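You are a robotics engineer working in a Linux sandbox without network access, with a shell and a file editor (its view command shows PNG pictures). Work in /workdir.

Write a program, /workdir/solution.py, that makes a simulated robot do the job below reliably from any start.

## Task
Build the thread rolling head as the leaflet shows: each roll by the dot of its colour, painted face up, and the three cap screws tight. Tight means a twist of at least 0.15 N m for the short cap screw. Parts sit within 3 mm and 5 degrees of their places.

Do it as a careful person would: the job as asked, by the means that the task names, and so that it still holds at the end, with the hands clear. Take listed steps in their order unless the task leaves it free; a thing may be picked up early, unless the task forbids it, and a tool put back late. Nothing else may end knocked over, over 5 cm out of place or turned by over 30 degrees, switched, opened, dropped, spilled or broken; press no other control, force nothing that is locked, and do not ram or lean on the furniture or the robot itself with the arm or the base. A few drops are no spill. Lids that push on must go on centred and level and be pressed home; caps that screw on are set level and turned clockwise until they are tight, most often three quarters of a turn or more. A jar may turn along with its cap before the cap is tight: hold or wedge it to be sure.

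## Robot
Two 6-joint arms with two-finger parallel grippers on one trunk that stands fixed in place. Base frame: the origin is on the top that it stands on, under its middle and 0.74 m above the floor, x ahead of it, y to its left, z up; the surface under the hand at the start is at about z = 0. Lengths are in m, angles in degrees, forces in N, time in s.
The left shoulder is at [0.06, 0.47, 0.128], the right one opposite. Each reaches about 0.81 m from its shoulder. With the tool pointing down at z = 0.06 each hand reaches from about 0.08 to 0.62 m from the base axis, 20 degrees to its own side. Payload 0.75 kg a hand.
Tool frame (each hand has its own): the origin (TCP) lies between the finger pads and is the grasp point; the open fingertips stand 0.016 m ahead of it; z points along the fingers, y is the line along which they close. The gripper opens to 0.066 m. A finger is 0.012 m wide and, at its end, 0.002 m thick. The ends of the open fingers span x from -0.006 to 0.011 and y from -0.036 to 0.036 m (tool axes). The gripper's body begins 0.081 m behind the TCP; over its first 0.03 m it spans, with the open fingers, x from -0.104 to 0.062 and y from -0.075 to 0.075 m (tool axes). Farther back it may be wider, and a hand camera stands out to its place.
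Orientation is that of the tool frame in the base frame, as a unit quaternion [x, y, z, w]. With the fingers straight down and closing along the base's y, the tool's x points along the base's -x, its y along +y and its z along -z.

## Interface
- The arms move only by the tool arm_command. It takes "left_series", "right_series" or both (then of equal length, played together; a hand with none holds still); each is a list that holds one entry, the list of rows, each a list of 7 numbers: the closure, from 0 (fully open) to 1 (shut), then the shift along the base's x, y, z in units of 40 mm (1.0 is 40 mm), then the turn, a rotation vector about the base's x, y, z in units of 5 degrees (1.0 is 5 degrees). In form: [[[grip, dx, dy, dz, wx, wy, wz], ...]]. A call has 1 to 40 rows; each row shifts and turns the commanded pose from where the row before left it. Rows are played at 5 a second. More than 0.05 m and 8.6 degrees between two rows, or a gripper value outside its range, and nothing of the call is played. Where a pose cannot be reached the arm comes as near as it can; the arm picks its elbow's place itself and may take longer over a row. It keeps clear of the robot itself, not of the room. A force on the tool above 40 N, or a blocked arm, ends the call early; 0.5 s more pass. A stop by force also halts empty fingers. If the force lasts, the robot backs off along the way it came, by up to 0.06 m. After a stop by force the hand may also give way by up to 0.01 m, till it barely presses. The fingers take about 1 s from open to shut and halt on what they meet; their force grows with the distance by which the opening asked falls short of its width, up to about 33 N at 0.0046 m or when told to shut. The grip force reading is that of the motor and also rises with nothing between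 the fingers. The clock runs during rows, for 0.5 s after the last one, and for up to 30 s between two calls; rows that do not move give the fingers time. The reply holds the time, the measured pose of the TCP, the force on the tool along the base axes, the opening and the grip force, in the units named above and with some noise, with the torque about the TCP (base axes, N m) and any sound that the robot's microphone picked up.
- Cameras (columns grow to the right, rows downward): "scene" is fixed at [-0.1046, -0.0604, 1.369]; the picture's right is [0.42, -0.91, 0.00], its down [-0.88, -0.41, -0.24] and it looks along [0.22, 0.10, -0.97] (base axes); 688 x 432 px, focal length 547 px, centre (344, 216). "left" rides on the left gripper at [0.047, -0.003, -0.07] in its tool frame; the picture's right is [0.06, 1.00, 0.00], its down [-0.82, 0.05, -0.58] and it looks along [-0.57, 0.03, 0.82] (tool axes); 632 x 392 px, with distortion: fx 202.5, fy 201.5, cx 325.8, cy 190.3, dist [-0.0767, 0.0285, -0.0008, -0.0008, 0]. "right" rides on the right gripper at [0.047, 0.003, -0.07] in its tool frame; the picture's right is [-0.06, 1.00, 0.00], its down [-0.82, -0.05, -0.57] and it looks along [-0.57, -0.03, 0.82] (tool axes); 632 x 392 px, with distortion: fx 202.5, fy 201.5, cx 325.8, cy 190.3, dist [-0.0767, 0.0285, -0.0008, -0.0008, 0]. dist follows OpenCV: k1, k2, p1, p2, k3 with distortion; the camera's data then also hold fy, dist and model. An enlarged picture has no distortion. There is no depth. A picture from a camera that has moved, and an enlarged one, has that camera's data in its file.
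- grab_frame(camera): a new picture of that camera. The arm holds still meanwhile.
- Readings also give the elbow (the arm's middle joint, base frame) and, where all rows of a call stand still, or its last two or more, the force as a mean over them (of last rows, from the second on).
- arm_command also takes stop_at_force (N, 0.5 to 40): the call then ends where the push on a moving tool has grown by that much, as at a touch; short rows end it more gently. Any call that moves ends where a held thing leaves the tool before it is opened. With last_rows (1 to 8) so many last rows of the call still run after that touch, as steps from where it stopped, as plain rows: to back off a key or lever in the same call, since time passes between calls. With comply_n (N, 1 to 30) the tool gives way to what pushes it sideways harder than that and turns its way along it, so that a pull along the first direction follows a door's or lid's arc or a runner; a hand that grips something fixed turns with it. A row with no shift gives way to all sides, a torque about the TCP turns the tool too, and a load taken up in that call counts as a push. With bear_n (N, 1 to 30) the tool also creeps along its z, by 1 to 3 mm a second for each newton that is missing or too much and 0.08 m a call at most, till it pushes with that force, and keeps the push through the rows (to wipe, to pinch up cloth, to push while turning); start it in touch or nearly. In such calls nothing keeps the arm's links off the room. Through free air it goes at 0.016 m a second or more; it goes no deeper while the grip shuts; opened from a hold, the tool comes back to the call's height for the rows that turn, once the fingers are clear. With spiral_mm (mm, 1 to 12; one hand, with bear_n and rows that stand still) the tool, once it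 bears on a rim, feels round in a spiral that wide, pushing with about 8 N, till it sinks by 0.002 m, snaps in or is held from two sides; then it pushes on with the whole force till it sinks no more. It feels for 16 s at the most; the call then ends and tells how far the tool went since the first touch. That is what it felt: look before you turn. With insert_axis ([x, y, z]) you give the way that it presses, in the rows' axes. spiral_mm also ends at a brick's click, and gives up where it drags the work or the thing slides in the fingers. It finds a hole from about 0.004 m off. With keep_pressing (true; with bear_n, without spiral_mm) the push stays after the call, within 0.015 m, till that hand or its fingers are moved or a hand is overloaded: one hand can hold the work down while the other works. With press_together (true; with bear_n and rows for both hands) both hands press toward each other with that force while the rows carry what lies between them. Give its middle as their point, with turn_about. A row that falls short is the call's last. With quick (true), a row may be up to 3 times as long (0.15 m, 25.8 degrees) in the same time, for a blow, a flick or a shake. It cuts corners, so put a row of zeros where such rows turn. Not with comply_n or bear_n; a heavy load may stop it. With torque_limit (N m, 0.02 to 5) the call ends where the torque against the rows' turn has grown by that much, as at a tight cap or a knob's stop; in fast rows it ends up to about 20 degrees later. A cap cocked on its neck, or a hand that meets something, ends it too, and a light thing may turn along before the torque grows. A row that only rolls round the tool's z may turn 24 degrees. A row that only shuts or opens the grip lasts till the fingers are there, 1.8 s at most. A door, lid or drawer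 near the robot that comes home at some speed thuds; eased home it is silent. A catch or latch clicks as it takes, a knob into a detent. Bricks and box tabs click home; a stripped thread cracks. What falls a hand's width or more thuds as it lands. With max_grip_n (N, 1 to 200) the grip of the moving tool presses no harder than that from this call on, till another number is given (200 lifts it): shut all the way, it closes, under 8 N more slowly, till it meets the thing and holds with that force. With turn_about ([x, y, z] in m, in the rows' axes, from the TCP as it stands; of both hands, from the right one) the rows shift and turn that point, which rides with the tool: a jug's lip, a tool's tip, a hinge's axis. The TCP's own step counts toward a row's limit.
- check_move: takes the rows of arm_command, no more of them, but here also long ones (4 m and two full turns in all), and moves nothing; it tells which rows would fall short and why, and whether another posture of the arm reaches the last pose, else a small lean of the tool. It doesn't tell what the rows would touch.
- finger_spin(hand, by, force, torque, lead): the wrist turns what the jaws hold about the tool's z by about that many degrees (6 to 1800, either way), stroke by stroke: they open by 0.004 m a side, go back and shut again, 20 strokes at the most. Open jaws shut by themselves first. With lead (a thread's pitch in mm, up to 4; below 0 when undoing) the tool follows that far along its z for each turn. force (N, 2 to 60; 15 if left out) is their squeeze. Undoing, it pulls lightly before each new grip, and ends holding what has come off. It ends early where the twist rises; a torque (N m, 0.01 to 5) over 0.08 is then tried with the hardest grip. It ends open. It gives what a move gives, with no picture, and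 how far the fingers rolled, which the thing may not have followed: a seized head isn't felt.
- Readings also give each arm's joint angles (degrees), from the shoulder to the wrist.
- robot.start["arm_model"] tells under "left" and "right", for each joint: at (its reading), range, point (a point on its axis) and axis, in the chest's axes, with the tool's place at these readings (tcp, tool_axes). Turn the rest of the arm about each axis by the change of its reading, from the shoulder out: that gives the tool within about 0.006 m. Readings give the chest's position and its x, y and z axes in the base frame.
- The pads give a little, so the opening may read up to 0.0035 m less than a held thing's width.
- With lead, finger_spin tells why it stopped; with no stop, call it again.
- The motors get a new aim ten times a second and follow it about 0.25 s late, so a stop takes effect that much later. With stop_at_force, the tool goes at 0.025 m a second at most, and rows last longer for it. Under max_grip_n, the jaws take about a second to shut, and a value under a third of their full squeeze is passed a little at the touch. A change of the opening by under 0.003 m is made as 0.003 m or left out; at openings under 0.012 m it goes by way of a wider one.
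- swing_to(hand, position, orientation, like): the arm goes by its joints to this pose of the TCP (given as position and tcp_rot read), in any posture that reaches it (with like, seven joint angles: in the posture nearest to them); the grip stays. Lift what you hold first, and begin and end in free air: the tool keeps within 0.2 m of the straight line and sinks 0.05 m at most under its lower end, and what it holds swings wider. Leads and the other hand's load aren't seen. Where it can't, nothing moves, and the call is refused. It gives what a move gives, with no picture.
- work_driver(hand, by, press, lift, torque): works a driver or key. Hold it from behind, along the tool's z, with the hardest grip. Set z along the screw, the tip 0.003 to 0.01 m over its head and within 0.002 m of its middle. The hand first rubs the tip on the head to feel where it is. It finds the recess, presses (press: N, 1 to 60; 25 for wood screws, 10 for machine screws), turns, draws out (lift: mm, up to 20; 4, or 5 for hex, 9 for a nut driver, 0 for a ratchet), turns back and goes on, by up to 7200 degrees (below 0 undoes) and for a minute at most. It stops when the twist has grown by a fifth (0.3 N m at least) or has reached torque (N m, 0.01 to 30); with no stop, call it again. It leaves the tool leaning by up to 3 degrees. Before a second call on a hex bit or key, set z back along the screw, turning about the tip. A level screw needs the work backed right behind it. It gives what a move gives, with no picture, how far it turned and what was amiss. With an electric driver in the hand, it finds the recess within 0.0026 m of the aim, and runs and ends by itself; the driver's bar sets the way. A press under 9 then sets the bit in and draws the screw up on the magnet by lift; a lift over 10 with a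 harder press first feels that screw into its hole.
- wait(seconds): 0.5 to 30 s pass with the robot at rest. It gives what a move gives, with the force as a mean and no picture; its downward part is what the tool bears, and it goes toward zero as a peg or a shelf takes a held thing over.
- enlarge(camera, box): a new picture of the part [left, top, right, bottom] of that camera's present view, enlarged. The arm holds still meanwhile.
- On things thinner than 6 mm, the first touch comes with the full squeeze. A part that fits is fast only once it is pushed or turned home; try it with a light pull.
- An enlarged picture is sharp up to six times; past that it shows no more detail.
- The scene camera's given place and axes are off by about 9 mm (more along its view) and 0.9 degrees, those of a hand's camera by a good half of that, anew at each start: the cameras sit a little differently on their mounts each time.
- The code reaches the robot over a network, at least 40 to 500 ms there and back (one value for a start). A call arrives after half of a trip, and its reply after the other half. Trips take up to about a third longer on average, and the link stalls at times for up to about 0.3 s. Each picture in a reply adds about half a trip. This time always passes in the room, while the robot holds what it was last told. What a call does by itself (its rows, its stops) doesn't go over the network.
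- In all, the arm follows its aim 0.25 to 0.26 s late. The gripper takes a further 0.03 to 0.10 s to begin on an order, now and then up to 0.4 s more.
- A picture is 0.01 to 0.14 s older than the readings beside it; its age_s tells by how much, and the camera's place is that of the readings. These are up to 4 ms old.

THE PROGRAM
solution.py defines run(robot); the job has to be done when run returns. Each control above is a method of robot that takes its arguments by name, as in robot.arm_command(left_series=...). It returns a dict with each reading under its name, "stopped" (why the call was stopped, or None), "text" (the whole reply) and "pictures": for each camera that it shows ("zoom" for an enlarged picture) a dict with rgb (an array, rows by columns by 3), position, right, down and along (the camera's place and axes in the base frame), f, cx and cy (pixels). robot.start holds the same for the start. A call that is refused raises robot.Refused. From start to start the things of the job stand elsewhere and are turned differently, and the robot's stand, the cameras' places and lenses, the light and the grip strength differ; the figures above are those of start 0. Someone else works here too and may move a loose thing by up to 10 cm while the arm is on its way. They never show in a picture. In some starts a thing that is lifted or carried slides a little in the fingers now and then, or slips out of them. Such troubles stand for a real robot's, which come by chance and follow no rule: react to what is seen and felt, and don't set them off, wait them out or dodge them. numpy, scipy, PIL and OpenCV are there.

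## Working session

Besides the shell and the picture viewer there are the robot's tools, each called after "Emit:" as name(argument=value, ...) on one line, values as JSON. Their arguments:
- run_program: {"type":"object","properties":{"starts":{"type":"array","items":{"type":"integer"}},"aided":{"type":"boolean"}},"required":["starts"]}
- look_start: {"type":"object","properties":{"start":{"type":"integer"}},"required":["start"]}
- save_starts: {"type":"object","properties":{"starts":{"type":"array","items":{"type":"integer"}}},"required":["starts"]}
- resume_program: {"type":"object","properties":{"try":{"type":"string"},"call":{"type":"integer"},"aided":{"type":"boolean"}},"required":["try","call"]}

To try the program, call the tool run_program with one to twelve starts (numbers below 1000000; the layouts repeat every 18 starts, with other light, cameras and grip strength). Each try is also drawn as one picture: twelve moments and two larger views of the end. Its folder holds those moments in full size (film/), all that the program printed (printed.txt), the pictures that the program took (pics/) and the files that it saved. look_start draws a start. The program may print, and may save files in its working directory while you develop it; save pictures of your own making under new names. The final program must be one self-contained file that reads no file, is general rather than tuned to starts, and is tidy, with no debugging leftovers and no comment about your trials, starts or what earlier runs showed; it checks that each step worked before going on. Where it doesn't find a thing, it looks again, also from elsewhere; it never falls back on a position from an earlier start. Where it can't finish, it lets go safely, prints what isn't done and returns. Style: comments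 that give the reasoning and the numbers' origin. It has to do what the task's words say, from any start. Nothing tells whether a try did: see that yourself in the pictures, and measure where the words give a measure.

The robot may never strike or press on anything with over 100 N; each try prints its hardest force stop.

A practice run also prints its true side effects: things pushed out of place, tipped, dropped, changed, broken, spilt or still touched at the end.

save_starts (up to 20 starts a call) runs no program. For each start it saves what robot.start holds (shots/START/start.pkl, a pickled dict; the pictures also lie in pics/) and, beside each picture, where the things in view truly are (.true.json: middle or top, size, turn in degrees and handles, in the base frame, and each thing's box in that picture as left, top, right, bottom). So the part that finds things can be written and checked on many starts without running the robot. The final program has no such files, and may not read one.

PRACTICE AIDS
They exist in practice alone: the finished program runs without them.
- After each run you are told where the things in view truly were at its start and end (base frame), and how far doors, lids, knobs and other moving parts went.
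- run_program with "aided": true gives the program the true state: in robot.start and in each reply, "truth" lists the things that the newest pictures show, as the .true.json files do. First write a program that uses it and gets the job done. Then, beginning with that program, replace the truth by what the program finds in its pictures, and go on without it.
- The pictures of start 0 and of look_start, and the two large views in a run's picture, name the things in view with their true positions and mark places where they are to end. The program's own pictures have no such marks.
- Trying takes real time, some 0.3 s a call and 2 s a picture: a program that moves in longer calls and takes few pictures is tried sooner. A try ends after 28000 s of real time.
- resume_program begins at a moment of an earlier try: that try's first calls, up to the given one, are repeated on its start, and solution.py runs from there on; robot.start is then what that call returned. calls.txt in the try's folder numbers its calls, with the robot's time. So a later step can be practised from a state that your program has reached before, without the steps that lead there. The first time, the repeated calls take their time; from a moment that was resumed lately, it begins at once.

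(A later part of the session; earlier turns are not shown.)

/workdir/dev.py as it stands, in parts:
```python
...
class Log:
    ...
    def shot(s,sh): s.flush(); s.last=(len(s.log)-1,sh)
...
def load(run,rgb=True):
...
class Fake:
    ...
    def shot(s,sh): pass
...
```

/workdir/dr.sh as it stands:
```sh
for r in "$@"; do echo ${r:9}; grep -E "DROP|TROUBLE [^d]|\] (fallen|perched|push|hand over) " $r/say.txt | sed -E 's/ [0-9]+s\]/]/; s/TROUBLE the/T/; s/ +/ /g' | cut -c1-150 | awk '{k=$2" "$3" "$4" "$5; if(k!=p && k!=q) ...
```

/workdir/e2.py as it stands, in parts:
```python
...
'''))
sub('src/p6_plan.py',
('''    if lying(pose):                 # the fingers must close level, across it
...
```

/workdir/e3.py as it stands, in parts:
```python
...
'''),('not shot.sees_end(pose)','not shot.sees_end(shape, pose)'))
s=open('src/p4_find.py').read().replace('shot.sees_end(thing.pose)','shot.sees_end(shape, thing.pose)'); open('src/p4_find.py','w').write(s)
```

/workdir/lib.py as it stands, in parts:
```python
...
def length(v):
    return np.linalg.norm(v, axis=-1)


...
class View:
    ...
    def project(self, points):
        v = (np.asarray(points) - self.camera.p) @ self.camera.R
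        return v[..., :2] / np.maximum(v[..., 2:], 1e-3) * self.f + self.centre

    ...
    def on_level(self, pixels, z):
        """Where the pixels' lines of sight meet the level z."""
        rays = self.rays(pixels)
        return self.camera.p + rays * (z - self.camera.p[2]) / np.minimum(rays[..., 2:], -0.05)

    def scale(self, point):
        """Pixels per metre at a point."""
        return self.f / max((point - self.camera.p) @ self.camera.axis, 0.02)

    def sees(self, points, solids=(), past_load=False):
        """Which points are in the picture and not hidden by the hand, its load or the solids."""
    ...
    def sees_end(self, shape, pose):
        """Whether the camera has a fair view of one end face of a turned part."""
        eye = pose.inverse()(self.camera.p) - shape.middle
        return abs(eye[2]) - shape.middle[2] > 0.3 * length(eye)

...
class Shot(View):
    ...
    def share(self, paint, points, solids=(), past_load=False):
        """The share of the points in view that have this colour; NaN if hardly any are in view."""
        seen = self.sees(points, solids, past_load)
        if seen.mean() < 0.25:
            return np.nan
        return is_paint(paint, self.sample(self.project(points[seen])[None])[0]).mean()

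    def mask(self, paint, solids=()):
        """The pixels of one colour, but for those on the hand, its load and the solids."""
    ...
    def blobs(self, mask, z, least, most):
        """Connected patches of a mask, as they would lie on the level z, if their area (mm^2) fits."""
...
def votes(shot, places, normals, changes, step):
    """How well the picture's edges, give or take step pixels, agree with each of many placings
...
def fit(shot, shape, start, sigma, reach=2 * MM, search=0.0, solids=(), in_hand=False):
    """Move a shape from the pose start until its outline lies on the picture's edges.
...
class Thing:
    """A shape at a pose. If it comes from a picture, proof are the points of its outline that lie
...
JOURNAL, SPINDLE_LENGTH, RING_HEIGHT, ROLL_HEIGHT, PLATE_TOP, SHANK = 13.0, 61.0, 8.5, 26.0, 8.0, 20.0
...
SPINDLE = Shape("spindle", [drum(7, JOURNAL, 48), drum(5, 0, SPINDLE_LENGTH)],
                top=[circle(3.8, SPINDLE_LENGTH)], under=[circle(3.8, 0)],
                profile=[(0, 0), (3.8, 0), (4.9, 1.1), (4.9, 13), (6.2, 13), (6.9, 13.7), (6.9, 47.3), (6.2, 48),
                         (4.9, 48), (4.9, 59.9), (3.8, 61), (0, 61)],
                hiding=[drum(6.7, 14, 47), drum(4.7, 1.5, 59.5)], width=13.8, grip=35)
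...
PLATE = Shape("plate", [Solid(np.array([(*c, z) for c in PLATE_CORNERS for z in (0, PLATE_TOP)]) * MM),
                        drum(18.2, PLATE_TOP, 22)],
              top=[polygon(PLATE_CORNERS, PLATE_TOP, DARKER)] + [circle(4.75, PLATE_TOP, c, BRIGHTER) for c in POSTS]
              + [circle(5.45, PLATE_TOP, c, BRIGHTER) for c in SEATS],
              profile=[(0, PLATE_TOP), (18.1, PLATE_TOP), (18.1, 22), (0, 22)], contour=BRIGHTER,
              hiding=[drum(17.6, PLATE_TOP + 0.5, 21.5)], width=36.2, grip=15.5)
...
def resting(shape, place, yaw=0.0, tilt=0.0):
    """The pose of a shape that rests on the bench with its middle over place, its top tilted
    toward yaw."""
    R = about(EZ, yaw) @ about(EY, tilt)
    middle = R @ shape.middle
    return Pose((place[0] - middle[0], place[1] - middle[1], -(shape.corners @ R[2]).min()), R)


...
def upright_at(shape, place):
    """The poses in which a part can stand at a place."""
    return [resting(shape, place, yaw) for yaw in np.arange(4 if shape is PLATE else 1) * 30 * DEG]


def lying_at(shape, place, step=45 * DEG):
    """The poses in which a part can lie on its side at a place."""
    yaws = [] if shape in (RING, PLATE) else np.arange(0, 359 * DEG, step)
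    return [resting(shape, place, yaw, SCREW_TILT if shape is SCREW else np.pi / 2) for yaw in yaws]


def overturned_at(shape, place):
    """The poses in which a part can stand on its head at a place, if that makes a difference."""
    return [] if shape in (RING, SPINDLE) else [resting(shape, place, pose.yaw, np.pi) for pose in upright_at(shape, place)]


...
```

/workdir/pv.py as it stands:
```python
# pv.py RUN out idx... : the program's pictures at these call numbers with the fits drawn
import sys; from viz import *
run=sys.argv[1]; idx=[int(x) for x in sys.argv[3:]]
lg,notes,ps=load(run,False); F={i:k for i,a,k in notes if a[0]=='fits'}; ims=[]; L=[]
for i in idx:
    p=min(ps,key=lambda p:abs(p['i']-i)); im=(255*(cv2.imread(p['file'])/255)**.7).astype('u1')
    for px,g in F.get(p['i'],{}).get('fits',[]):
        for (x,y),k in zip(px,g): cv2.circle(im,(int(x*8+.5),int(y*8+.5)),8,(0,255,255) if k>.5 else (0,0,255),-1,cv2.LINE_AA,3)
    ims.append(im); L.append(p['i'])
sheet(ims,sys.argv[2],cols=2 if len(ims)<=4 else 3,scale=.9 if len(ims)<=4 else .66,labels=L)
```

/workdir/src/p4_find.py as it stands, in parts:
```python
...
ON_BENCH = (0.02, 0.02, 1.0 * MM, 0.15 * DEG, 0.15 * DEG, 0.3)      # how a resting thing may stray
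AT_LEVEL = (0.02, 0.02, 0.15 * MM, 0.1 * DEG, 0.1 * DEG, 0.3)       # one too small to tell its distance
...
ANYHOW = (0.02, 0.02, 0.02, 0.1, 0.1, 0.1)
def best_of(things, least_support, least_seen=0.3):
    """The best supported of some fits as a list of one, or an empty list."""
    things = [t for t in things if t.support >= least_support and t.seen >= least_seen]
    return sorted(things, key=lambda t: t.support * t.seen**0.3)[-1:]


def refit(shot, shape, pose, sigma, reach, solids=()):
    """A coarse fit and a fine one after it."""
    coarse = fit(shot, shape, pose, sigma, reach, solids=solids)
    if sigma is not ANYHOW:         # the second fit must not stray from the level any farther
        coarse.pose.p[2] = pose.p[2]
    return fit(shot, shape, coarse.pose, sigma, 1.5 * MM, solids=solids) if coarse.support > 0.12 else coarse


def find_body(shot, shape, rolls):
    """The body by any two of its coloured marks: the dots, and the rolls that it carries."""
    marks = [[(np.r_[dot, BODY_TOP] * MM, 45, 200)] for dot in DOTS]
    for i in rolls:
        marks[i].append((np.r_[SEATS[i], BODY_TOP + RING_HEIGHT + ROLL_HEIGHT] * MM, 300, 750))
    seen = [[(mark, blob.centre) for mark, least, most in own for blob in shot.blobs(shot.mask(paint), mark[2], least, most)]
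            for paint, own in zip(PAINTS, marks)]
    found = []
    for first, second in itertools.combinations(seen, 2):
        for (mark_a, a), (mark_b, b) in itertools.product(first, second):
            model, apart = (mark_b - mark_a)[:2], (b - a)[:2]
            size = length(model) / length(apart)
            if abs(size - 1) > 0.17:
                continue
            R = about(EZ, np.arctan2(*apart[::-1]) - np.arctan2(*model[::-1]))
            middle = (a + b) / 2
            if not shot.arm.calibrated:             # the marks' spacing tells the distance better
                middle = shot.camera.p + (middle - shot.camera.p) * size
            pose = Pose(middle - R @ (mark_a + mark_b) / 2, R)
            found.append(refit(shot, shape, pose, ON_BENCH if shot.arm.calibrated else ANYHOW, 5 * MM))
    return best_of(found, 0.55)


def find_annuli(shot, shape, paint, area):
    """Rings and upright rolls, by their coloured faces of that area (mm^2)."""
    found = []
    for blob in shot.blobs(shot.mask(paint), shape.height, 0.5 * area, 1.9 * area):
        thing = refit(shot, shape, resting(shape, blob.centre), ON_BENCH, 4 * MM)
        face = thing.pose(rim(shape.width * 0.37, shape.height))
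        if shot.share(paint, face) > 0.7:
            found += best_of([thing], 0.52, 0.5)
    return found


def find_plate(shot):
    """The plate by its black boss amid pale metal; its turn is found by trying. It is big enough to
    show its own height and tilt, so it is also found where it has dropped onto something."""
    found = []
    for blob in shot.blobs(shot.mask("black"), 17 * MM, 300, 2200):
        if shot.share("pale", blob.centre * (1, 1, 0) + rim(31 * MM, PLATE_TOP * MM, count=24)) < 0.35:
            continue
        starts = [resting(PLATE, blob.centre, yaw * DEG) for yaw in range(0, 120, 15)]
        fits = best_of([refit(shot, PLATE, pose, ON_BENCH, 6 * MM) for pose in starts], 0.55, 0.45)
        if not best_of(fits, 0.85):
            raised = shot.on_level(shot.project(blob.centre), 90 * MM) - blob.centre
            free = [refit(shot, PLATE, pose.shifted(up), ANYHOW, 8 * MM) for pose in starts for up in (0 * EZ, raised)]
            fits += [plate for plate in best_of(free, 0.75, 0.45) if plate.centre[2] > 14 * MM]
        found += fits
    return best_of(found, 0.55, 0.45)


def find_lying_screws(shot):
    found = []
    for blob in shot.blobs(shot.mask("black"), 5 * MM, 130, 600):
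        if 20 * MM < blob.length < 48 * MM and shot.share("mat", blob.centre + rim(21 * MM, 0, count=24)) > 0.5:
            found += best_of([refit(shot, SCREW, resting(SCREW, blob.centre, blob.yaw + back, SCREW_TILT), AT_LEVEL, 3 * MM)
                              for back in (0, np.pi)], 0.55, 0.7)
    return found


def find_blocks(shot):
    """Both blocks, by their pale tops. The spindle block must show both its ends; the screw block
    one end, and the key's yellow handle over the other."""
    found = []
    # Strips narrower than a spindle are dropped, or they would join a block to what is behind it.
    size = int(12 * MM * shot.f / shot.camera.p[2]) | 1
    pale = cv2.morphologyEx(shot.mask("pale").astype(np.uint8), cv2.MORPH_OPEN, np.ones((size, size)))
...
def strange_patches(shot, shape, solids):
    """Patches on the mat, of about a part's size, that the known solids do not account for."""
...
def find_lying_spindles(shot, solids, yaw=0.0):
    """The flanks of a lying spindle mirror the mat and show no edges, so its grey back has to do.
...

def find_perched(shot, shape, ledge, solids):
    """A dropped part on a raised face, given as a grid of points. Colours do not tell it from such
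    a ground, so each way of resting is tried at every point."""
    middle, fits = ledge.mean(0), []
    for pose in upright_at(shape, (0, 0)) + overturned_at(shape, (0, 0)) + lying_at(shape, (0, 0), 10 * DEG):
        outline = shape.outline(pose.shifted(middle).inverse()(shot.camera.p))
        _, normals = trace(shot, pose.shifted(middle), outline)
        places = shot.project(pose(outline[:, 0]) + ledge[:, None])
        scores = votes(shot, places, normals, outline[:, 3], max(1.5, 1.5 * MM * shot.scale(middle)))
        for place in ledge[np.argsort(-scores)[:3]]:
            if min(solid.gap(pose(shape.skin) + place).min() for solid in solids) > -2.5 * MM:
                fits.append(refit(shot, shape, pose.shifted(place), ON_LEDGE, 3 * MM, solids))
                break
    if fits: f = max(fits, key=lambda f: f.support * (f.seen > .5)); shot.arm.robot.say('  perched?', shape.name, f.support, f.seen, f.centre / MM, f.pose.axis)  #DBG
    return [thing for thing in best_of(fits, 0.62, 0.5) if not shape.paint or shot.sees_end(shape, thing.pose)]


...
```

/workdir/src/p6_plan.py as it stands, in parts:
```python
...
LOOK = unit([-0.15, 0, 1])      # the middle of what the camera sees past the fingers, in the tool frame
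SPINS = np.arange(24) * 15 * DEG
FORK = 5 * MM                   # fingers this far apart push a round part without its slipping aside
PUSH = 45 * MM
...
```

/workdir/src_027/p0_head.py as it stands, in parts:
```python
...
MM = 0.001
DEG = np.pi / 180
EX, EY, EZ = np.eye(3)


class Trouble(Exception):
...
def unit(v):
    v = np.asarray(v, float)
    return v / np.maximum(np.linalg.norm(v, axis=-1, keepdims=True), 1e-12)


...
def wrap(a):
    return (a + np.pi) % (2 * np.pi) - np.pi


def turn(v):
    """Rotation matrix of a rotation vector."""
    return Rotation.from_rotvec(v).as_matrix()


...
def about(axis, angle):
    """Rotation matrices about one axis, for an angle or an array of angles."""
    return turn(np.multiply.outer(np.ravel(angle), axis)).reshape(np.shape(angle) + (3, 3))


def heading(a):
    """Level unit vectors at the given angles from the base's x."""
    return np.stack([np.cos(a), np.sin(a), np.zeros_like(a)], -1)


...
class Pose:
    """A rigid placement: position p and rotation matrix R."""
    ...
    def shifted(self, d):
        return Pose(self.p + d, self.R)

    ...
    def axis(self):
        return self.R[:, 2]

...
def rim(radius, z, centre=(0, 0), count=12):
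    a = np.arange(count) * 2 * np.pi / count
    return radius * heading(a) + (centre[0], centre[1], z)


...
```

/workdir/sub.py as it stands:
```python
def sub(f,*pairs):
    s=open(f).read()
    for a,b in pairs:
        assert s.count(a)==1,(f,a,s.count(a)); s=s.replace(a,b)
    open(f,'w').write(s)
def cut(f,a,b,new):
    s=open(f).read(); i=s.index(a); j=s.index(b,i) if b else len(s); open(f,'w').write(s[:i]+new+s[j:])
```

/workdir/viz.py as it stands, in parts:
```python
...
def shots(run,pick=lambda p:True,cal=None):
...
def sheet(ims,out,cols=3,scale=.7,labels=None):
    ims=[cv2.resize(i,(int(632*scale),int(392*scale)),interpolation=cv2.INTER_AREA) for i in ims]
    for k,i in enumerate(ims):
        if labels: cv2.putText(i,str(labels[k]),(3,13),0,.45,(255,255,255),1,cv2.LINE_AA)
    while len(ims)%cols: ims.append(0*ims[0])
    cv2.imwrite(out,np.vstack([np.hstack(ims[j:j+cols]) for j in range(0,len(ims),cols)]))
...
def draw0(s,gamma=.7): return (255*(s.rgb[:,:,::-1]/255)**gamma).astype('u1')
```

```bash
cd /workdir; python3 pv.py runs/028_start72 v/a.png 422 >/dev/null; python3 pv.py runs/028_start77 v/b.png 412 ; python3 pv.py runs/028_start78 v/c.png 104 236 353 ; python3 - <<'E'
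import cv2,numpy as np
a,b,c=[cv2.imread(f'/workdir/v/{x}.png') for x in 'abc']
w=a.shape[1]//2
top=np.hstack([a[:,:w],b[:,:w]])
cv2.imwrite('/workdir/v/d.png',np.vstack([top,c]))
E
grep -n -A12 "DROP spindle rim" runs/028_start78/say.txt | cut -c1-220 | head -30
```

```text
12:[71 121s] DROP spindle rim [373.6  42.4 112.1] [([0.356, 0.034, 0.031], 0)]
13-[71 121s] TROUBLE dropped
14-[101 149s] survey: missing [] head [294.7  66.9  -0.1] 0.88 leaflet(570,164) leaflet(570,155) spindle block(326,249) screw block(374,-127) screw(431,-9) screw(539,-74) ring(460,210) plate(460,383) ring(216,336) ring(1
15-[101 149s] fetch spindle left 1.83 [310.  290.3  36.7] lean 0.04
16-[104 161s]   look spindle [14 62 43 62] [2.1 1.7 0. ] 1.39
17-[104 161s] TROUBLE the spindle is not where it was
18-[134 188s] survey: missing [] head [294.7  67.   -0.1] 0.9 leaflet(570,164) leaflet(570,155) spindle block(327,249) screw block(374,-126) ring(460,209) screw(431,-9) screw(539,-74) plate(460,383) ring(216,336) ring(15
19-[134 188s] fetch spindle left 1.84 [339.7 205.7  36.8] lean 0.04
20-[137 201s]   look spindle [96 62 96 62] [ 0.9  2.1 -0.8] 0.66
21-[139 206s]     trim -0.3 [ 0.9 -0.4  0.2]
22-[141 210s]     settle [-0.2  0.3 -0.2]
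23-[141 210s]     down [-0.2  0.3 -0.2] [-43.4  13.8 106.6  -1.4  60.1  30.5]
24-[142 212s]   shut 12.6 33.0 [ 0.6 -0.   0.3]
```

View /workdir/v/d.png

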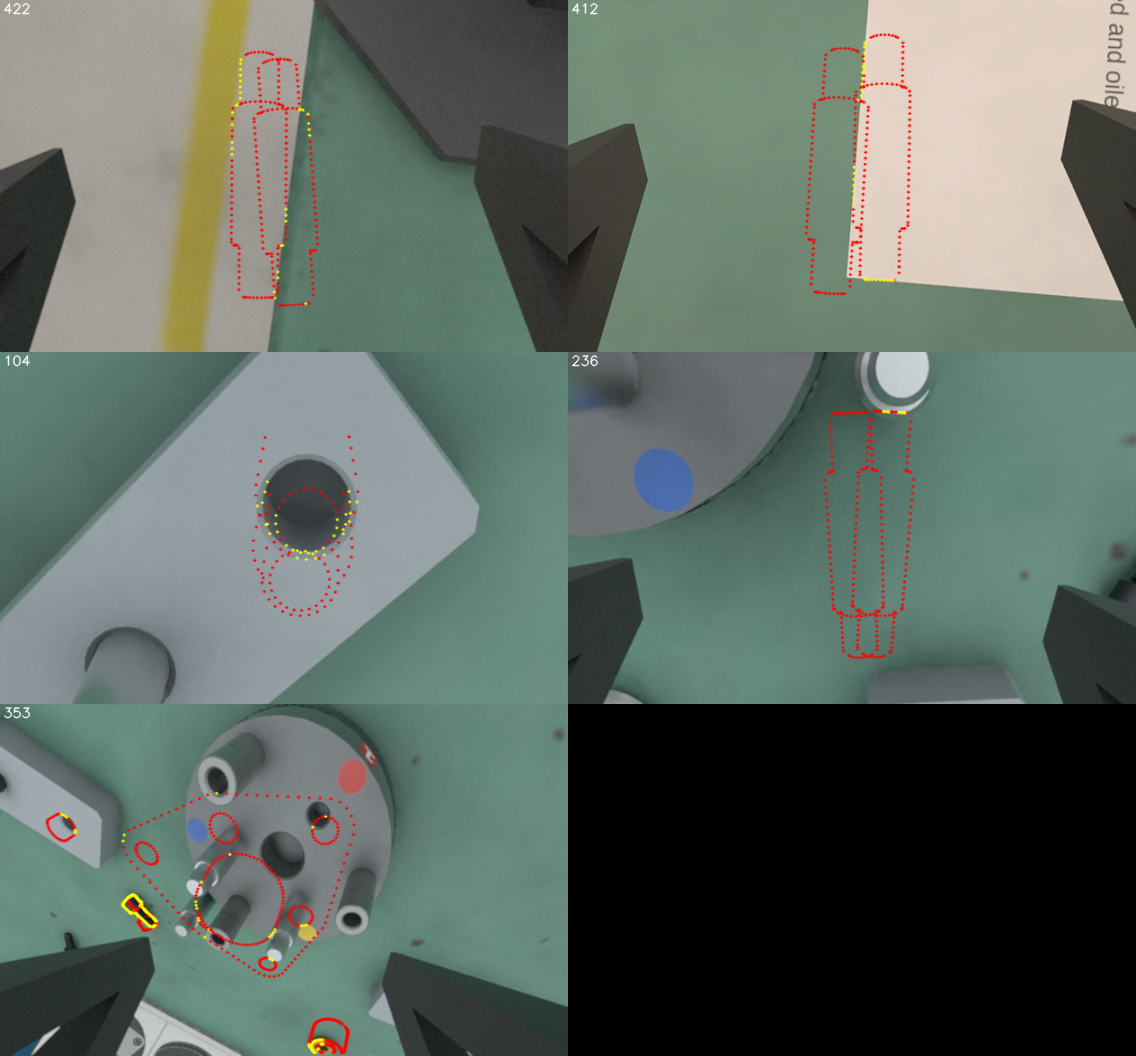

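```bash
cd /workdir; cat sl.py; python3 sl.py runs/01[7-9]_* runs/02[0-7]_* 2>&1 | cut -c1-220 | tail -40
```

```text
# sl.py RUNS: every real slip: hand place, time since grip, where the part lay afterwards
import pickle,sys,numpy as np
for run in sys.argv[1:]:
    try: lg,notes=pickle.load(open(run+'/log.pkl','rb'))
    except Exception: continue
    tg=0
    for i,(n,kw,r,tag) in enumerate(lg):
        if n=='arm_command':
            h='left' if 'left_series' in kw else 'right'; rows=kw[h+'_series'][0]
            if len(rows)==3 and rows[0][0]==1 and not np.any(np.array(rows)[:,1:]): tg=r['time_s']; pg=np.array(r[h+'_position'])
        if r.get('stopped') and 'left the tool' in r['stopped']:
            p=np.array(r[h+'_position']); key=tag.split()[-1] if 'roll' not in tag else tag.split()[0]+' thread'
            before=[np.array(t['centre']) for l in lg[:i-4] for t in l[2].get('truth') or [] if key in t['name'] and np.linalg.norm(np.array(t['centre'])[:2]-pg[:2])>.015]
            new={}
            for l in lg[i:i+34]:
                for t in l[2].get('truth') or []:
                    if key in t['name'] and 'block' not in t['name'] and not any(np.linalg.norm(np.array(t['centre'])-b)<.003 for b in before): new[0]=(t['centre'],t['tilt'])
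            print(run[5:],tag,'dt %.1f'%(r['time_s']-tg),'moved %.0f'%(np.linalg.norm((p-pg)[:2])*1e3),'z %.0f'%(p[2]*1e3),'->',new.get(0), new and 'off %.0f'%(np.linalg.norm(np.array(new[0][0][:2])-p[:2])*1e3))
017_start2 tighten dt 12.6 moved 4 z 96 -> None {}
017_start2 tighten dt 3.2 moved 8 z 97 -> None {}
017_start6 tighten dt 13.2 moved 4 z 97 -> None {}
017_start7 blue roll dt 4.9 moved 83 z 114 -> ([0.212, -0.076, 0.013], 0) off 49
017_start8 tighten dt 5.5 moved 3 z 96 -> None {}
017_start9 plate dt 6.7 moved 228 z 102 -> ([0.131, 0.14, 0.011], 0) off 47
023_start19 ring dt 1.8 moved 1 z 45 -> ([0.263, 0.3, 0.121], 0) off 262
023_start20 tighten dt 15.8 moved 12 z 96 -> None {}
023_start20 tighten dt 3.9 moved 12 z 97 -> None {}
023_start20 tighten dt 15.9 moved 12 z 96 -> None {}
023_start22 plate dt 1.7 moved 1 z 58 -> ([0.202, 0.078, 0.164], 1) off 346
023_start23 tighten dt 4.8 moved 11 z 96 -> None {}
023_start23 tighten dt 4.4 moved 10 z 96 -> None {}
023_start25 spindle dt 4.7 moved 66 z 127 -> ([0.338, 0.038, 0.007], 90) off 10
023_start26 tighten dt 18.7 moved 4 z 96 -> None {}
023_start26 tighten dt 1.4 moved 1 z 101 -> None {}
023_start27 plate dt 4.8 moved 68 z 59 -> ([0.184, 0.067, 0.124], 0) off 203
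023_start28 tighten dt 8.7 moved 13 z 97 -> None {}
023_start29 tighten dt 11.7 moved 13 z 98 -> None {}
024_start40 blue roll dt 1.5 moved 1 z 60 -> ([0.172, -0.043, 0.013], 0) off 6
024_start40 yellow roll dt 4.7 moved 107 z 85 -> ([0.173, -0.224, 0.013], 0) off 68
026_start47 ring dt 1.8 moved 0 z 45 -> ([0.425, 0.211, 0.004], 0) off 5
026_start47 yellow roll dt 2.1 moved 1 z 66 -> ([0.259, -0.101, 0.013], 0) off 8
026_start48 plate dt 4.3 moved 86 z 80 -> ([0.505, 0.354, 0.011], 0) off 57
026_start48 plate dt 2.3 moved 1 z 58 -> ([0.504, 0.358, 0.011], 0) off 12
026_start49 yellow roll dt 4.6 moved 58 z 84 -> ([0.24, -0.212, 0.013], 0) off 44
026_start50 survey dt 22.3 moved 612 z 272 -> None {}
026_start51 plate dt 6.9 moved 195 z 119 -> ([0.385, 0.246, 0.011], 0) off 45
026_start53 tighten dt 7.9 moved 16 z 100 -> None {}
026_start59 tighten dt 0.8 moved 1 z 106 -> None {}
026_start59 tighten dt 7.5 moved 6 z 103 -> None {}
027_start60 screw dt 7.3 moved 287 z 53 -> ([0.263, -0.117, 0.005], 81) off 5
027_start64 yellow roll dt 5.8 moved 140 z 137 -> ([0.33, -0.125, 0.013], 180) off 50
027_start66 ring dt 2.1 moved 1 z 50 -> ([0.366, 0.314, 0.004], 0) off 4
027_start67 plate dt 2.3 moved 1 z 60 -> ([0.295, 0.52, 0.011], 0) off 11
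027_start69 plate dt 6.1 moved 204 z 130 -> ([0.38, 0.24, 0.011], 0) off 48
027_start69 screw dt 4.7 moved 2 z 167 -> ([0.383, 0.029, 0.005], 81) off 16
```

```bash
cd /workdir; for s in 73 74 79 80 83; do N=14 bash dr.sh runs/028_start$s | cut -c1-200; done
```

```text
start73
[245] hand over yellow roll right 6.05 [ 380.9 -230.5 14.1] [300. 40. -0.] [0. 0. 1.]
[254] T right arm was stopped: stopped in row 7 (right hand): the held thing left the tool; the commanded pose is now the measured one
[375] DROP plate head [227.9 226. 129.7] [([0.236, 0.212, 0.064], 50)]
[511] TROUBLE no plate is to be seen
start74
[297] DROP plate rim [161.9 95.8 130.1] [([0.164, 0.129, 0.035], 60)]
[430] TROUBLE no plate is to be seen
start79
[71] DROP spindle rim [158.2 212.1 100. ] [([0.211, 0.203, 0.007], 90)]
[108] fallen spindle 6 [210.5 202.6 7. ] [0.6 0.8 0. ] 1.0
[143] DROP spindle rim [160.2 361.4 106.2] [([0.143, 0.341, 0.007], 90)]
[180] fallen spindle 8 [210. 203.1 7. ] [0.6 0.8 0. ] 1.0
[186] fallen spindle 1 [143.4 339.5 7. ] [1. 0.2 0. ] 1.0
[208] push spindle left 10.26 [143.4 339.5 7. ] [-45. 0. 0.] [-0.4 -0.4 -0.9]
[216] T left arm was stopped: out of reach
[254] fallen spindle 2 [118.6 339.8 7. ] [1. 0.1 0. ] 1.0
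[254] T spindle cannot be brought to the head
[290] fallen spindle 2 [118.2 340. 7. ] [1. 0.1 0. ] 1.0
[326] fallen spindle 2 [118.8 340.2 7. ] [1. 0.1 0. ] 1.0
[362] fallen spindle 2 [118.6 340.3 7. ] [1. 0.1 0. ] 1.0
start80
[266] T right arm was stopped: stopped in row 8 (right hand): the held thing left the tool; the commanded pose is now the measured one
[334] DROP plate head [366.2 104.4 130.2] [([0.374, 0.099, 0.085], 10)]
[399] DROP screw head [425.2 104.4 121.1] []
[429] hand over screw right 17.81 [ 292.6 -155.6 6.1] [ 246.2 -100. 4. ] [1. 0. 0.2]
[494] DROP screw block [378.8 -78.2 79.8] [([0.327, -0.085, 0.005], 81)]
[548] T screw cannot be brought to the head
start83
[319] DROP screw block [373. -63.7 56.1] [([0.312, -0.021, 0.005], 81), ([0.378, -0.069, 0.026], 86)]
[351] T screw is not where it was
```

```bash
cd /workdir; grep -A14 "DROP plate" runs/028_start73/say.txt | cut -c1-120 | head -24; grep -A10 "DROP plate" runs/028_start74/say.txt | cut -c1-120|head -12; ls runs/028_start73/*.pkl runs/028_start74/*.pkl | tr '\n' ' '; python3 - <<'E'
from viz import *
ims=[];L=[]
for run,a,b in (('runs/028_start73',375,420),('runs/028_start74',297,342)):
    lg,notes,ps=load(run,False)
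    P=[p for p in ps if a<p['i']<b]
    print([(p['i'],p['tag']) for p in P])
    sel=[p for p in P if p['tag']=='ledge'][:4]+[P[4],P[7]]
    for p in sel: ims.append((255*(cv2.imread(p['file'])/255)**.7).astype('u1')); L.append(p['i'])
sheet(ims,'v/a.png',3,.62,L)
E
```

```text
[375 612s] DROP plate head [227.9 226.  129.7] [([0.236, 0.212, 0.064], 50)]
[375 612s] TROUBLE dropped
[405 639s] survey: missing ['plate'] head [203.2 250.3   0.2] 0.76 leaflet(510,-168) leaflet(496,98) screw block(303,-14
[407 650s]   head 0.81 0.33 [-0.1 -0.1  0. ] [ 0.  -0.  -0.1]
[407 650s]   play plate 0 0.14 0.8 [-1.5  0.9 -0.1] [-0.  -0.  -0.3]
[407 650s]   seated plate 0 0.1 0.79 [-0.7  0.2 -0.5] [ 0.8 -0.1  0.2]
[410 659s]   head 0.9 0.45 [ 0.3  0.1 -0.2] [-0.1  0.   0. ]
[410 659s]   play plate 0 0.11 0.81 [-0.2 -1.6  0. ] [ 0.1  0.  -2.3]
[410 659s]   seated plate 0 0.1 0.83 [-0.3 -0.5 -1.2] [ 0.8  0.7 -1.3]
[412 663s]   head 1.0 0.14 [ 0.  -0.   0.2] [ 0. -0.  0.]
[412 663s]   play plate 0 0.13 0.9 [0.2 0.4 0. ] [ 0.   0.  -0.1]
[412 663s]   seated plate 0 0.14 0.87 [-0.8  0.5 -1.8] [-1.5  0.2  0.3]
[412 663s]   fallen? plate [244.9 198.1  11. ] 2108.22 [15 11 16 18 47 50 47 50] 0.6
[412 663s]   fallen? plate [244.9 198.1  11. ] 2118.87 [14 11 17 15 45 45 45 45] 0.6
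[412 663s]   fallen? plate [257.  201.3  11. ] 1845.87 [15 20 19 18 52 58 52 58] 0.67
[297 517s] DROP plate rim [161.9  95.8 130.1] [([0.164, 0.129, 0.035], 60)]
[297 517s] TROUBLE dropped
[326 541s] survey: missing ['plate'] head [212.3  66.8   0.4] 0.88 leaflet(486,-15) leaflet(486,-6) screw block(372,-40)
[328 549s]   head 1.0 0.29 [-0.3  0.6 -0.4] [ 0.   0.  -0.1]
[328 549s]   play plate 0 0.14 0.83 [-0.3  0.5 -0.3] [-0.   0.   0.8]
[328 549s]   seated plate 0 0.22 0.82 [ 0.2 -0.3 -3.8] [ 0.7 -0.6  1. ]
[331 557s]   head 0.77 0.33 [-0.3 -0.3 -0.2] [ 0.  0. -0.]
[331 557s]   play plate 0 0.12 0.85 [-0.3 -0.7 -0.2] [ 0.  -0.1  1.1]
[331 557s]   seated plate 0 0.15 0.84 [-0.8  0.3 -2.1] [2.  0.6 0.4]
[333 561s]   head 1.0 0.38 [ 0.2 -0.2  0.5] [ 0.1 -0.   0. ]
[333 561s]   play plate 0 0.13 0.82 [ 0.4 -0.5  0.2] [ 0.1 -0.   0.9]
runs/028_start73/ck_105.pkl runs/028_start73/ck_129.pkl runs/028_start73/ck_152.pkl runs/028_start73/ck_175.pkl runs/028_start73/ck_198.pkl runs/028_start73/ck_222.pkl runs/028_start73/ck_245.pkl runs/028_start73/ck_254.pkl runs/028_start73/ck_285.pkl runs/028_start73/ck_293.pkl runs/028_start73/ck_324.pkl runs/028_start73/ck_338.pkl runs/028_start73/ck_362.pkl runs/028_start73/ck_375.pkl runs/028_start73/ck_511.pkl runs/028_start73/ck_59.pkl runs/028_start73/ck_647.pkl runs/028_start73/ck_783.pkl runs/028_start73/ck_83.pkl runs/028_start73/ck_919.pkl runs/028_start73/log.pkl runs/028_start74/ck_117.pkl runs/028_start74/ck_139.pkl runs/028_start74/ck_164.pkl runs/028_start74/ck_187.pkl runs/028_start74/ck_210.pkl runs/028_start74/ck_236.pkl runs/028_start74/ck_260.pkl runs/028_start74/ck_284.pkl runs/028_start74/ck_297.pkl runs/028_start74/ck_430.pkl runs/028_start74/ck_564.pkl runs/028_start74/ck_59.pkl runs/028_start74/ck_698.pkl runs/028_start74/ck_73.pkl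 runs/028_start74/ck_832.pkl runs/028_start74/ck_95.pkl runs/028_start74/log.pkl [(381, 'survey'), (382, 'survey'), (383, 'survey'), (385, 'survey'), (386, 'survey'), (387, 'survey'), (389, 'survey'), (390, 'survey'), (391, 'survey'), (395, 'survey'), (396, 'survey'), (397, 'survey'), (399, 'survey'), (400, 'survey'), (401, 'survey'), (403, 'survey'), (404, 'survey'), (405, 'survey'), (407, 'survey'), (410, 'survey'), (412, 'survey'), (414, 'ledge'), (416, 'ledge'), (418, 'ledge')]
[(303, 'survey'), (304, 'survey'), (305, 'survey'), (307, 'survey'), (308, 'survey'), (309, 'survey'), (311, 'survey'), (312, 'survey'), (313, 'survey'), (316, 'survey'), (317, 'survey'), (318, 'survey'), (320, 'survey'), (321, 'survey'), (322, 'survey'), (324, 'survey'), (325, 'survey'), (326, 'survey'), (328, 'survey'), (331, 'survey'), (333, 'survey'), (335, 'ledge'), (337, 'ledge'), (339, 'ledge'), (341, 'ledge')]
```

View /workdir/v/a.png

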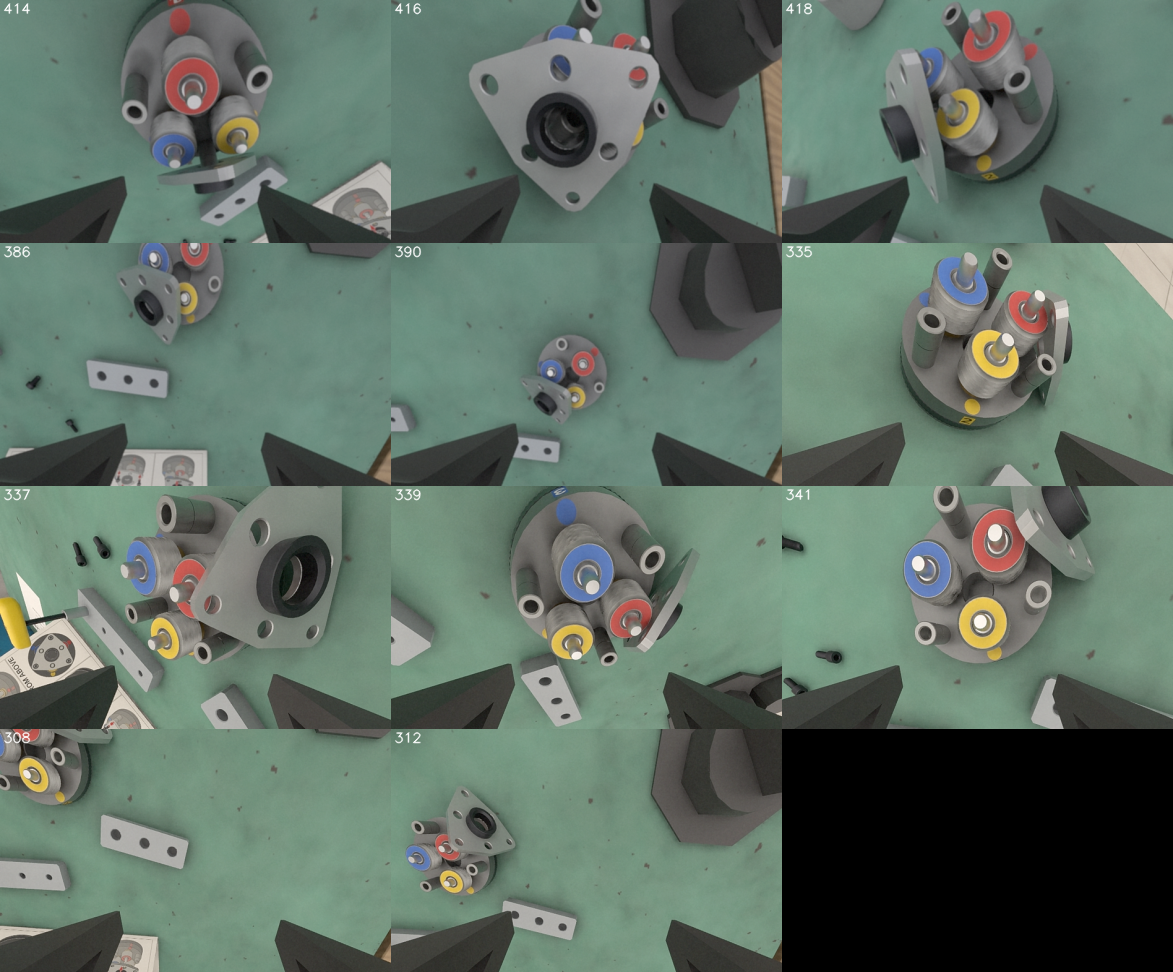

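```bash
cd /workdir; grep -A40 "DROP screw block" runs/028_start83/say.txt | cut -c1-330 | grep -v "settle\|trim" | head -14; grep -A60 "DROP screw block" runs/028_start80/say.txt | grep -E "survey|TROUBLE" | cut -c1-330 | head -4;  python3 - <<'E'
from viz import *
ims=[];L=[]
for run,a,b,c in (('runs/028_start83',319,352,(.378,-.069,.026)),('runs/028_start80',548,590,(.5,.207,.014))):
    lg,notes,A,S=shots(run,lambda p:a<p['i']<b)
    S=[s for s in S if s.sees(np.array([c]))[0]][-6:]
    for s in S:
        x,y=s.project(np.array(c)); k=max(s.scale(np.array(c))*.06,40)/316
        M=np.array([[1/k,0,316-x/k],[0,1/k,196-y/k]]); ims.append(cv2.warpAffine(draw0(s),M,(632,392),flags=cv2.INTER_CUBIC)); L.append(s.p['i'])
    print([t for l in lg[a:b] for t in l[2].get('truth') or [] if 'cap screw' in t['name'] and length(np.array(t['centre'])-c)<.02][-1:])
sheet(ims,'v/a.png',4,.45,L)
E
```

```text
[319 537s] DROP screw block [373.  -63.7  56.1] [([0.312, -0.021, 0.005], 81), ([0.378, -0.069, 0.026], 86)]
[319 537s] TROUBLE dropped
[349 563s] survey: missing [] head [171.9 113.3  -0.3] 0.97 leaflet(545,-129) leaflet(515,84) screw block(361,-132) spindle block(300,166) screw(195,-119) screw(303,-24) screw(361,-68)
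[349 563s] fetch screw right 4.53 [360.9 -67.6  20.8] lean 15.04
[351 572s]   look screw [46 62 44 61] [-0.2  1.1 -0.8] 0.33
[351 572s] TROUBLE the screw is not where it was
[382 599s] survey: missing [] head [171.7 113.9  -0.5] 0.95 leaflet(545,-129) leaflet(515,84) screw block(361,-133) spindle block(300,166) screw(196,-118) screw(304,-23) screw(361,-68)
[382 599s] fetch screw right 4.66 [360.9 -67.6  21.2] lean 15.04
[384 607s]   look screw [54 62 53 62] [-0.6  1.5 -1.1] 0.36
[384 607s] TROUBLE the screw is not where it was
[415 635s] survey: missing [] head [171.8 113.9  -0.6] 0.97 leaflet(545,-129) leaflet(515,84) screw block(361,-132) spindle block(300,166) screw(195,-118) screw(303,-23) screw(361,-67)
[415 635s] fetch screw right 4.68 [360.9 -67.2  21.1] lean 15.03
[417 644s]   look screw [36 61 39 62] [0.  0.5 0.1] 0.25
[417 644s] TROUBLE the screw is not where it was
[494 996s] TROUBLE dropped
[525 1043s] survey: missing [] head [373.5  73.7  -0.1] 0.96 leaflet(509,51) leaflet(509,59) spindle block(296,266) screw block(370,-132) screw(505,210) screw(327,-87) spindle(282,306) spindle(293,267)
[548 1112s] TROUBLE the screw cannot be brought to the head
[578 1155s] survey: missing [] head [373.5  73.8  -0.2] 0.95 leaflet(509,51) leaflet(509,59) spindle block(296,266) screw block(370,-132) screw(505,210) spindle(282,306)
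[{'name': 'short cap screw', 'centre': [0.378, -0.069, 0.026], 'size': [0.013, 0.013, 0.028], 'yaw': 53.0, 'tilt': 86, 'foot_top_z': [0.016, 0.037]}]
[{'name': 'short cap screw', 'centre': [0.5, 0.207, 0.014], 'size': [0.013, 0.013, 0.028], 'yaw': 102.0, 'tilt': 180, 'foot_top_z': [0.0, 0.028]}]
```

View /workdir/v/a.png

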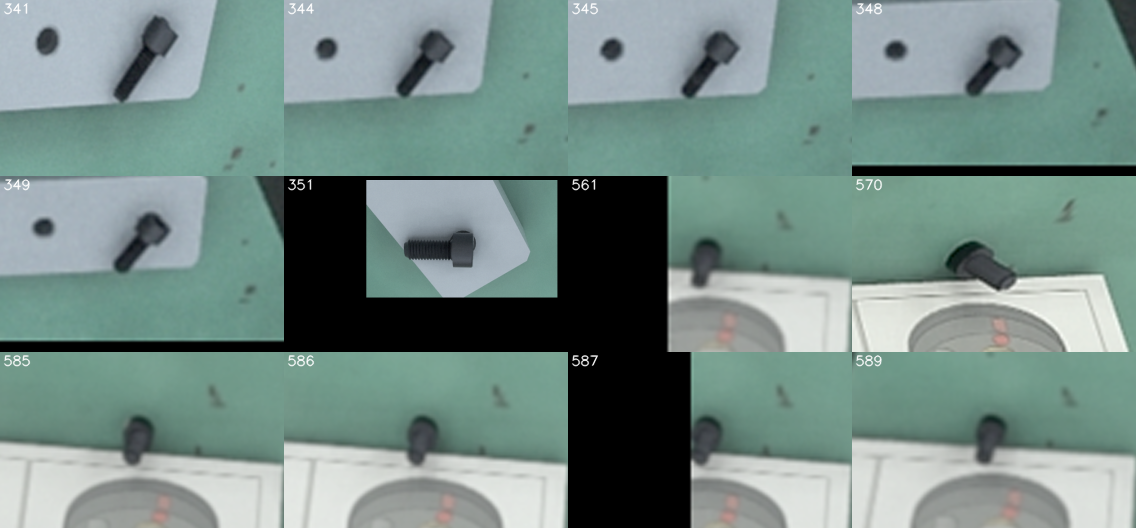

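```bash
cd /workdir; grep -h "STOP" runs/02[3-8]_*/say.txt | grep -v "left the tool" | cut -c1-420 | tail -12
```

```text
[611 1132s] STOP stopped in row 25 (left hand): the force on the tool passed its limit at 40 N (the readings are from after the stop); the commanded pose is now the measured one [] [-62.9   8.5 102.9  -1.3  69.8  22.9] [-62.9   8.  104.   -1.3  69.4 156.8]
[216 335s] STOP None ["left hand out of reach, approached as far as the arm can: row 10 (row 10: the arm would meet the robot's body; short by 0.004 m and 0.0 degrees)"] [-16.8 -10.9 154.3 -32.9  55.9   6.7] [-18.6 -13.6 157.2 -33.8  55.5   5.7]
```

```bash
cd /workdir; cp -r src src_028; cat > /tmp/e1.py <<'E'
from sub import *
# ---- finding
cut('src/p4_find.py','def find_plate(shot):','def find_lying_screws','''def find_plate(shot):
    """The plate by its black boss amid pale metal; its turn is found by trying."""
    found = []
    for blob in shot.blobs(shot.mask("black"), 17 * MM, 300, 2200):
        if shot.share("pale", blob.centre * (1, 1, 0) + rim(31 * MM, PLATE_TOP * MM, count=24)) >= 0.35:
            found += [refit(shot, PLATE, resting(PLATE, blob.centre, yaw * DEG), ON_BENCH, 6 * MM) for yaw in range(0, 120, 15)]
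    return best_of(found, 0.55, 0.45)


def find_tilted_plate(shot):
    """The plate where it has dropped onto or against something. Its boss gives a line of sight,
    along which every height, tilt and turn is tried; it is big enough to show them all."""
    tilt, way, spin = (x.ravel() for x in np.meshgrid(np.arange(0, 80, 15) * DEG, SPINS, np.arange(0, 120, 10) * DEG))
    R = (turn(heading(way) * tilt[:, None]) @ about(EZ, spin))[(tilt > 0) | (way == 0)]
    edges = PLATE.top[::2]
    points, outward = (v @ np.swapaxes(R, 1, 2) for v in (edges[:, 0] - PLATE.grip, edges[:, 2]))
    found = []
    for blob in shot.blobs(shot.mask("black"), 50 * MM, 250, 2200):
        trials = []
        for boss in (shot.on_level(shot.project(blob.centre), z * MM) for z in range(20, 111, 10)):
            possible = (points[..., 2].min(1) + boss[2] > -5 * MM) & (R[..., 2] @ unit(shot.camera.p - boss) > 0.5)
            if possible.any():
                places, beyond = (shot.project(boss + points[possible] + far * outward[possible]) for far in (0, MM))
                scores = votes(shot, places, unit(beyond - places), edges[:, 3], 3 * MM * shot.scale(boss))
                trials += [(scores[k], boss, R[possible][k]) for k in np.argsort(-scores)[:2]]
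        for _, boss, turned in sorted(trials, key=lambda trial: -trial[0])[:5]:
            rough = fit(shot, PLATE, Pose(boss - turned @ PLATE.grip, turned), ANYHOW, 7 * MM)
            found.append(refit(shot, PLATE, rough.pose, ANYHOW, 4 * MM))
    return best_of(found, 0.6, 0.45)


''')
cut('src/p4_find.py','    found = []\n    for blob in strange_patches(shot, SPINDLE, solids):','def find_perched','''    found = []
    for blob in strange_patches(shot, SPINDLE, solids):
        if 50 * MM < blob.length < 72 * MM and blob.width < 16 * MM and shot.share("grey", blob.points) > 0.4:
            pose = resting(SPINDLE, blob.centre, yaw + wrap(2 * (blob.yaw - yaw)) / 2, np.pi / 2)
            beside = pose([(0, y, z) for y in (-12 * MM, 12 * MM) for z in np.linspace(0, SPINDLE.height, 9)])
            if not shot.share("mat", beside, solids) < 0.7:
                seen = shot.sees(pose(SPINDLE.corners), solids).mean()
                found.append(Thing(SPINDLE, pose, 1.0, seen, shot.scale(blob.centre)))
    return found


def find_fallen(shot, shape, solids):
    """A dropped part, however it has come to rest; solids are those of the known things."""
    found = find_lying_spindles(shot, solids) if shape is SPINDLE else find_tilted_plate(shot) if shape is PLATE else []
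    poses = upright_at(shape, (0, 0)) + overturned_at(shape, (0, 0)) + lying_at(shape, (0, 0)) * (shape is not SPINDLE)
    for blob in strange_patches(shot, shape, solids):
        fits = []
        for pose in poses:
            place = shot.on_level(shot.project(blob.centre), pose(shape.middle)[2])
            fits.append(refit(shot, shape, pose.shifted(place * (1, 1, 0)), AT_LEVEL, 6 * MM, solids))
        if max(f.support for f in fits) > .45: shot.arm.robot.say('  fallen?', shape.name, blob.centre / MM, blob.area, np.array([f.support * 100 for f in fits]).astype(int), max(fits, key=lambda f: f.support).seen)  #DBG
        found += best_of(fits, 0.62, 0.6)
    return [thing for thing in found if not shape.paint or shot.sees_end(shape, thing.pose)]


''')
sub('src/p0_head.py',('EX, EY, EZ = np.eye(3)\n','EX, EY, EZ = np.eye(3)\nSPINS = np.arange(24) * 15 * DEG\n'))
sub('src/p6_plan.py',('SPINS = np.arange(24) * 15 * DEG\n',''))
E
python3 /tmp/e1.py; ./build.sh m_job.py; cat > tp2.py <<'E'
from viz import *
import sys
for run,a,b,c in (('runs/028_start73',375,422,(.236,.212,.064)),('runs/028_start74',297,343,(.164,.129,.035)),('runs/028_start80',334,372,(.374,.099,.085))):
    lg,notes,A,S=shots(run,lambda p:a<p['i']<b)
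    print(run)
    for s in S:
        t=time.time(); f=find_tilted_plate(s); vis=s.sees(np.array([c]))[0]
        if vis or f: print(s.p['i'],vis,[(round(x.support,2),round(x.seen,2),((x.centre-c)/MM).round(),x.pose.axis.round(2)) for x in f],round(time.time()-t,1))
E
python3 tp2.py
```

```text
runs/028_start73
385 True [(np.float64(0.73), np.float64(0.91), array([5., 2., 1.]), array([ 0.56, -0.52,  0.65]))] 0.4
386 True [(np.float64(0.73), np.float64(0.91), array([5., 2., 1.]), array([ 0.56, -0.52,  0.65]))] 0.4
389 True [] 0.7
390 True [] 0.7
401 True [(np.float64(0.93), np.float64(0.67), array([6., 1., 3.]), array([ 0.56, -0.52,  0.64]))] 0.4
405 True [(np.float64(0.89), np.float64(0.97), array([6., 2., 2.]), array([ 0.56, -0.52,  0.64]))] 0.6
407 True [(np.float64(0.72), np.float64(0.72), array([5., 2., 2.]), array([ 0.57, -0.52,  0.64]))] 0.7
410 True [] 0.8
412 True [] 0.5
414 True [] 0.6
416 True [(np.float64(0.84), np.float64(0.99), array([6., 2., 3.]), array([ 0.55, -0.52,  0.65]))] 0.5
418 True [] 0.5
420 True [] 0.8
runs/028_start74
311 True [(np.float64(0.86), np.float64(0.95), array([-2., -8.,  4.]), array([-0.51,  0.7 ,  0.5 ]))] 0.8
312 True [(np.float64(0.89), np.float64(0.95), array([-1., -8.,  4.]), array([-0.51,  0.71,  0.49]))] 0.5
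326 True [] 0.7
328 True [] 0.3
333 True [] 1.1
335 True [] 1.1
337 True [(np.float64(0.83), np.float64(0.82), array([-1., -8.,  5.]), array([-0.5 ,  0.71,  0.5 ]))] 1.0
339 True [] 0.5
341 True [] 0.6
runs/028_start80
340 True [(np.float64(0.99), np.float64(0.89), array([ 2.,  5., -0.]), array([0.  , 0.17, 0.99]))] 0.7
341 True [(np.float64(0.98), np.float64(0.83), array([ 2.,  5., -0.]), array([0.  , 0.17, 0.98]))] 0.7
344 True [(np.float64(1.0), np.float64(0.73), array([ 2.,  5., -2.]), array([0.  , 0.18, 0.98]))] 0.8
345 True [(np.float64(1.0), np.float64(0.72), array([ 2.,  5., -2.]), array([0.01, 0.18, 0.98]))] 0.5
355 True [(np.float64(0.9), np.float64(0.76), array([ 2.,  5., -1.]), array([0.01, 0.17, 0.99]))] 0.5
359 True [(np.float64(0.93), np.float64(0.63), array([ 3.,  7., -3.]), array([0.01, 0.16, 0.99]))] 0.7
366 True [(np.float64(0.89), np.float64(1.0), array([ 2.,  5., -1.]), array([0.01, 0.17, 0.99]))] 0.3
```

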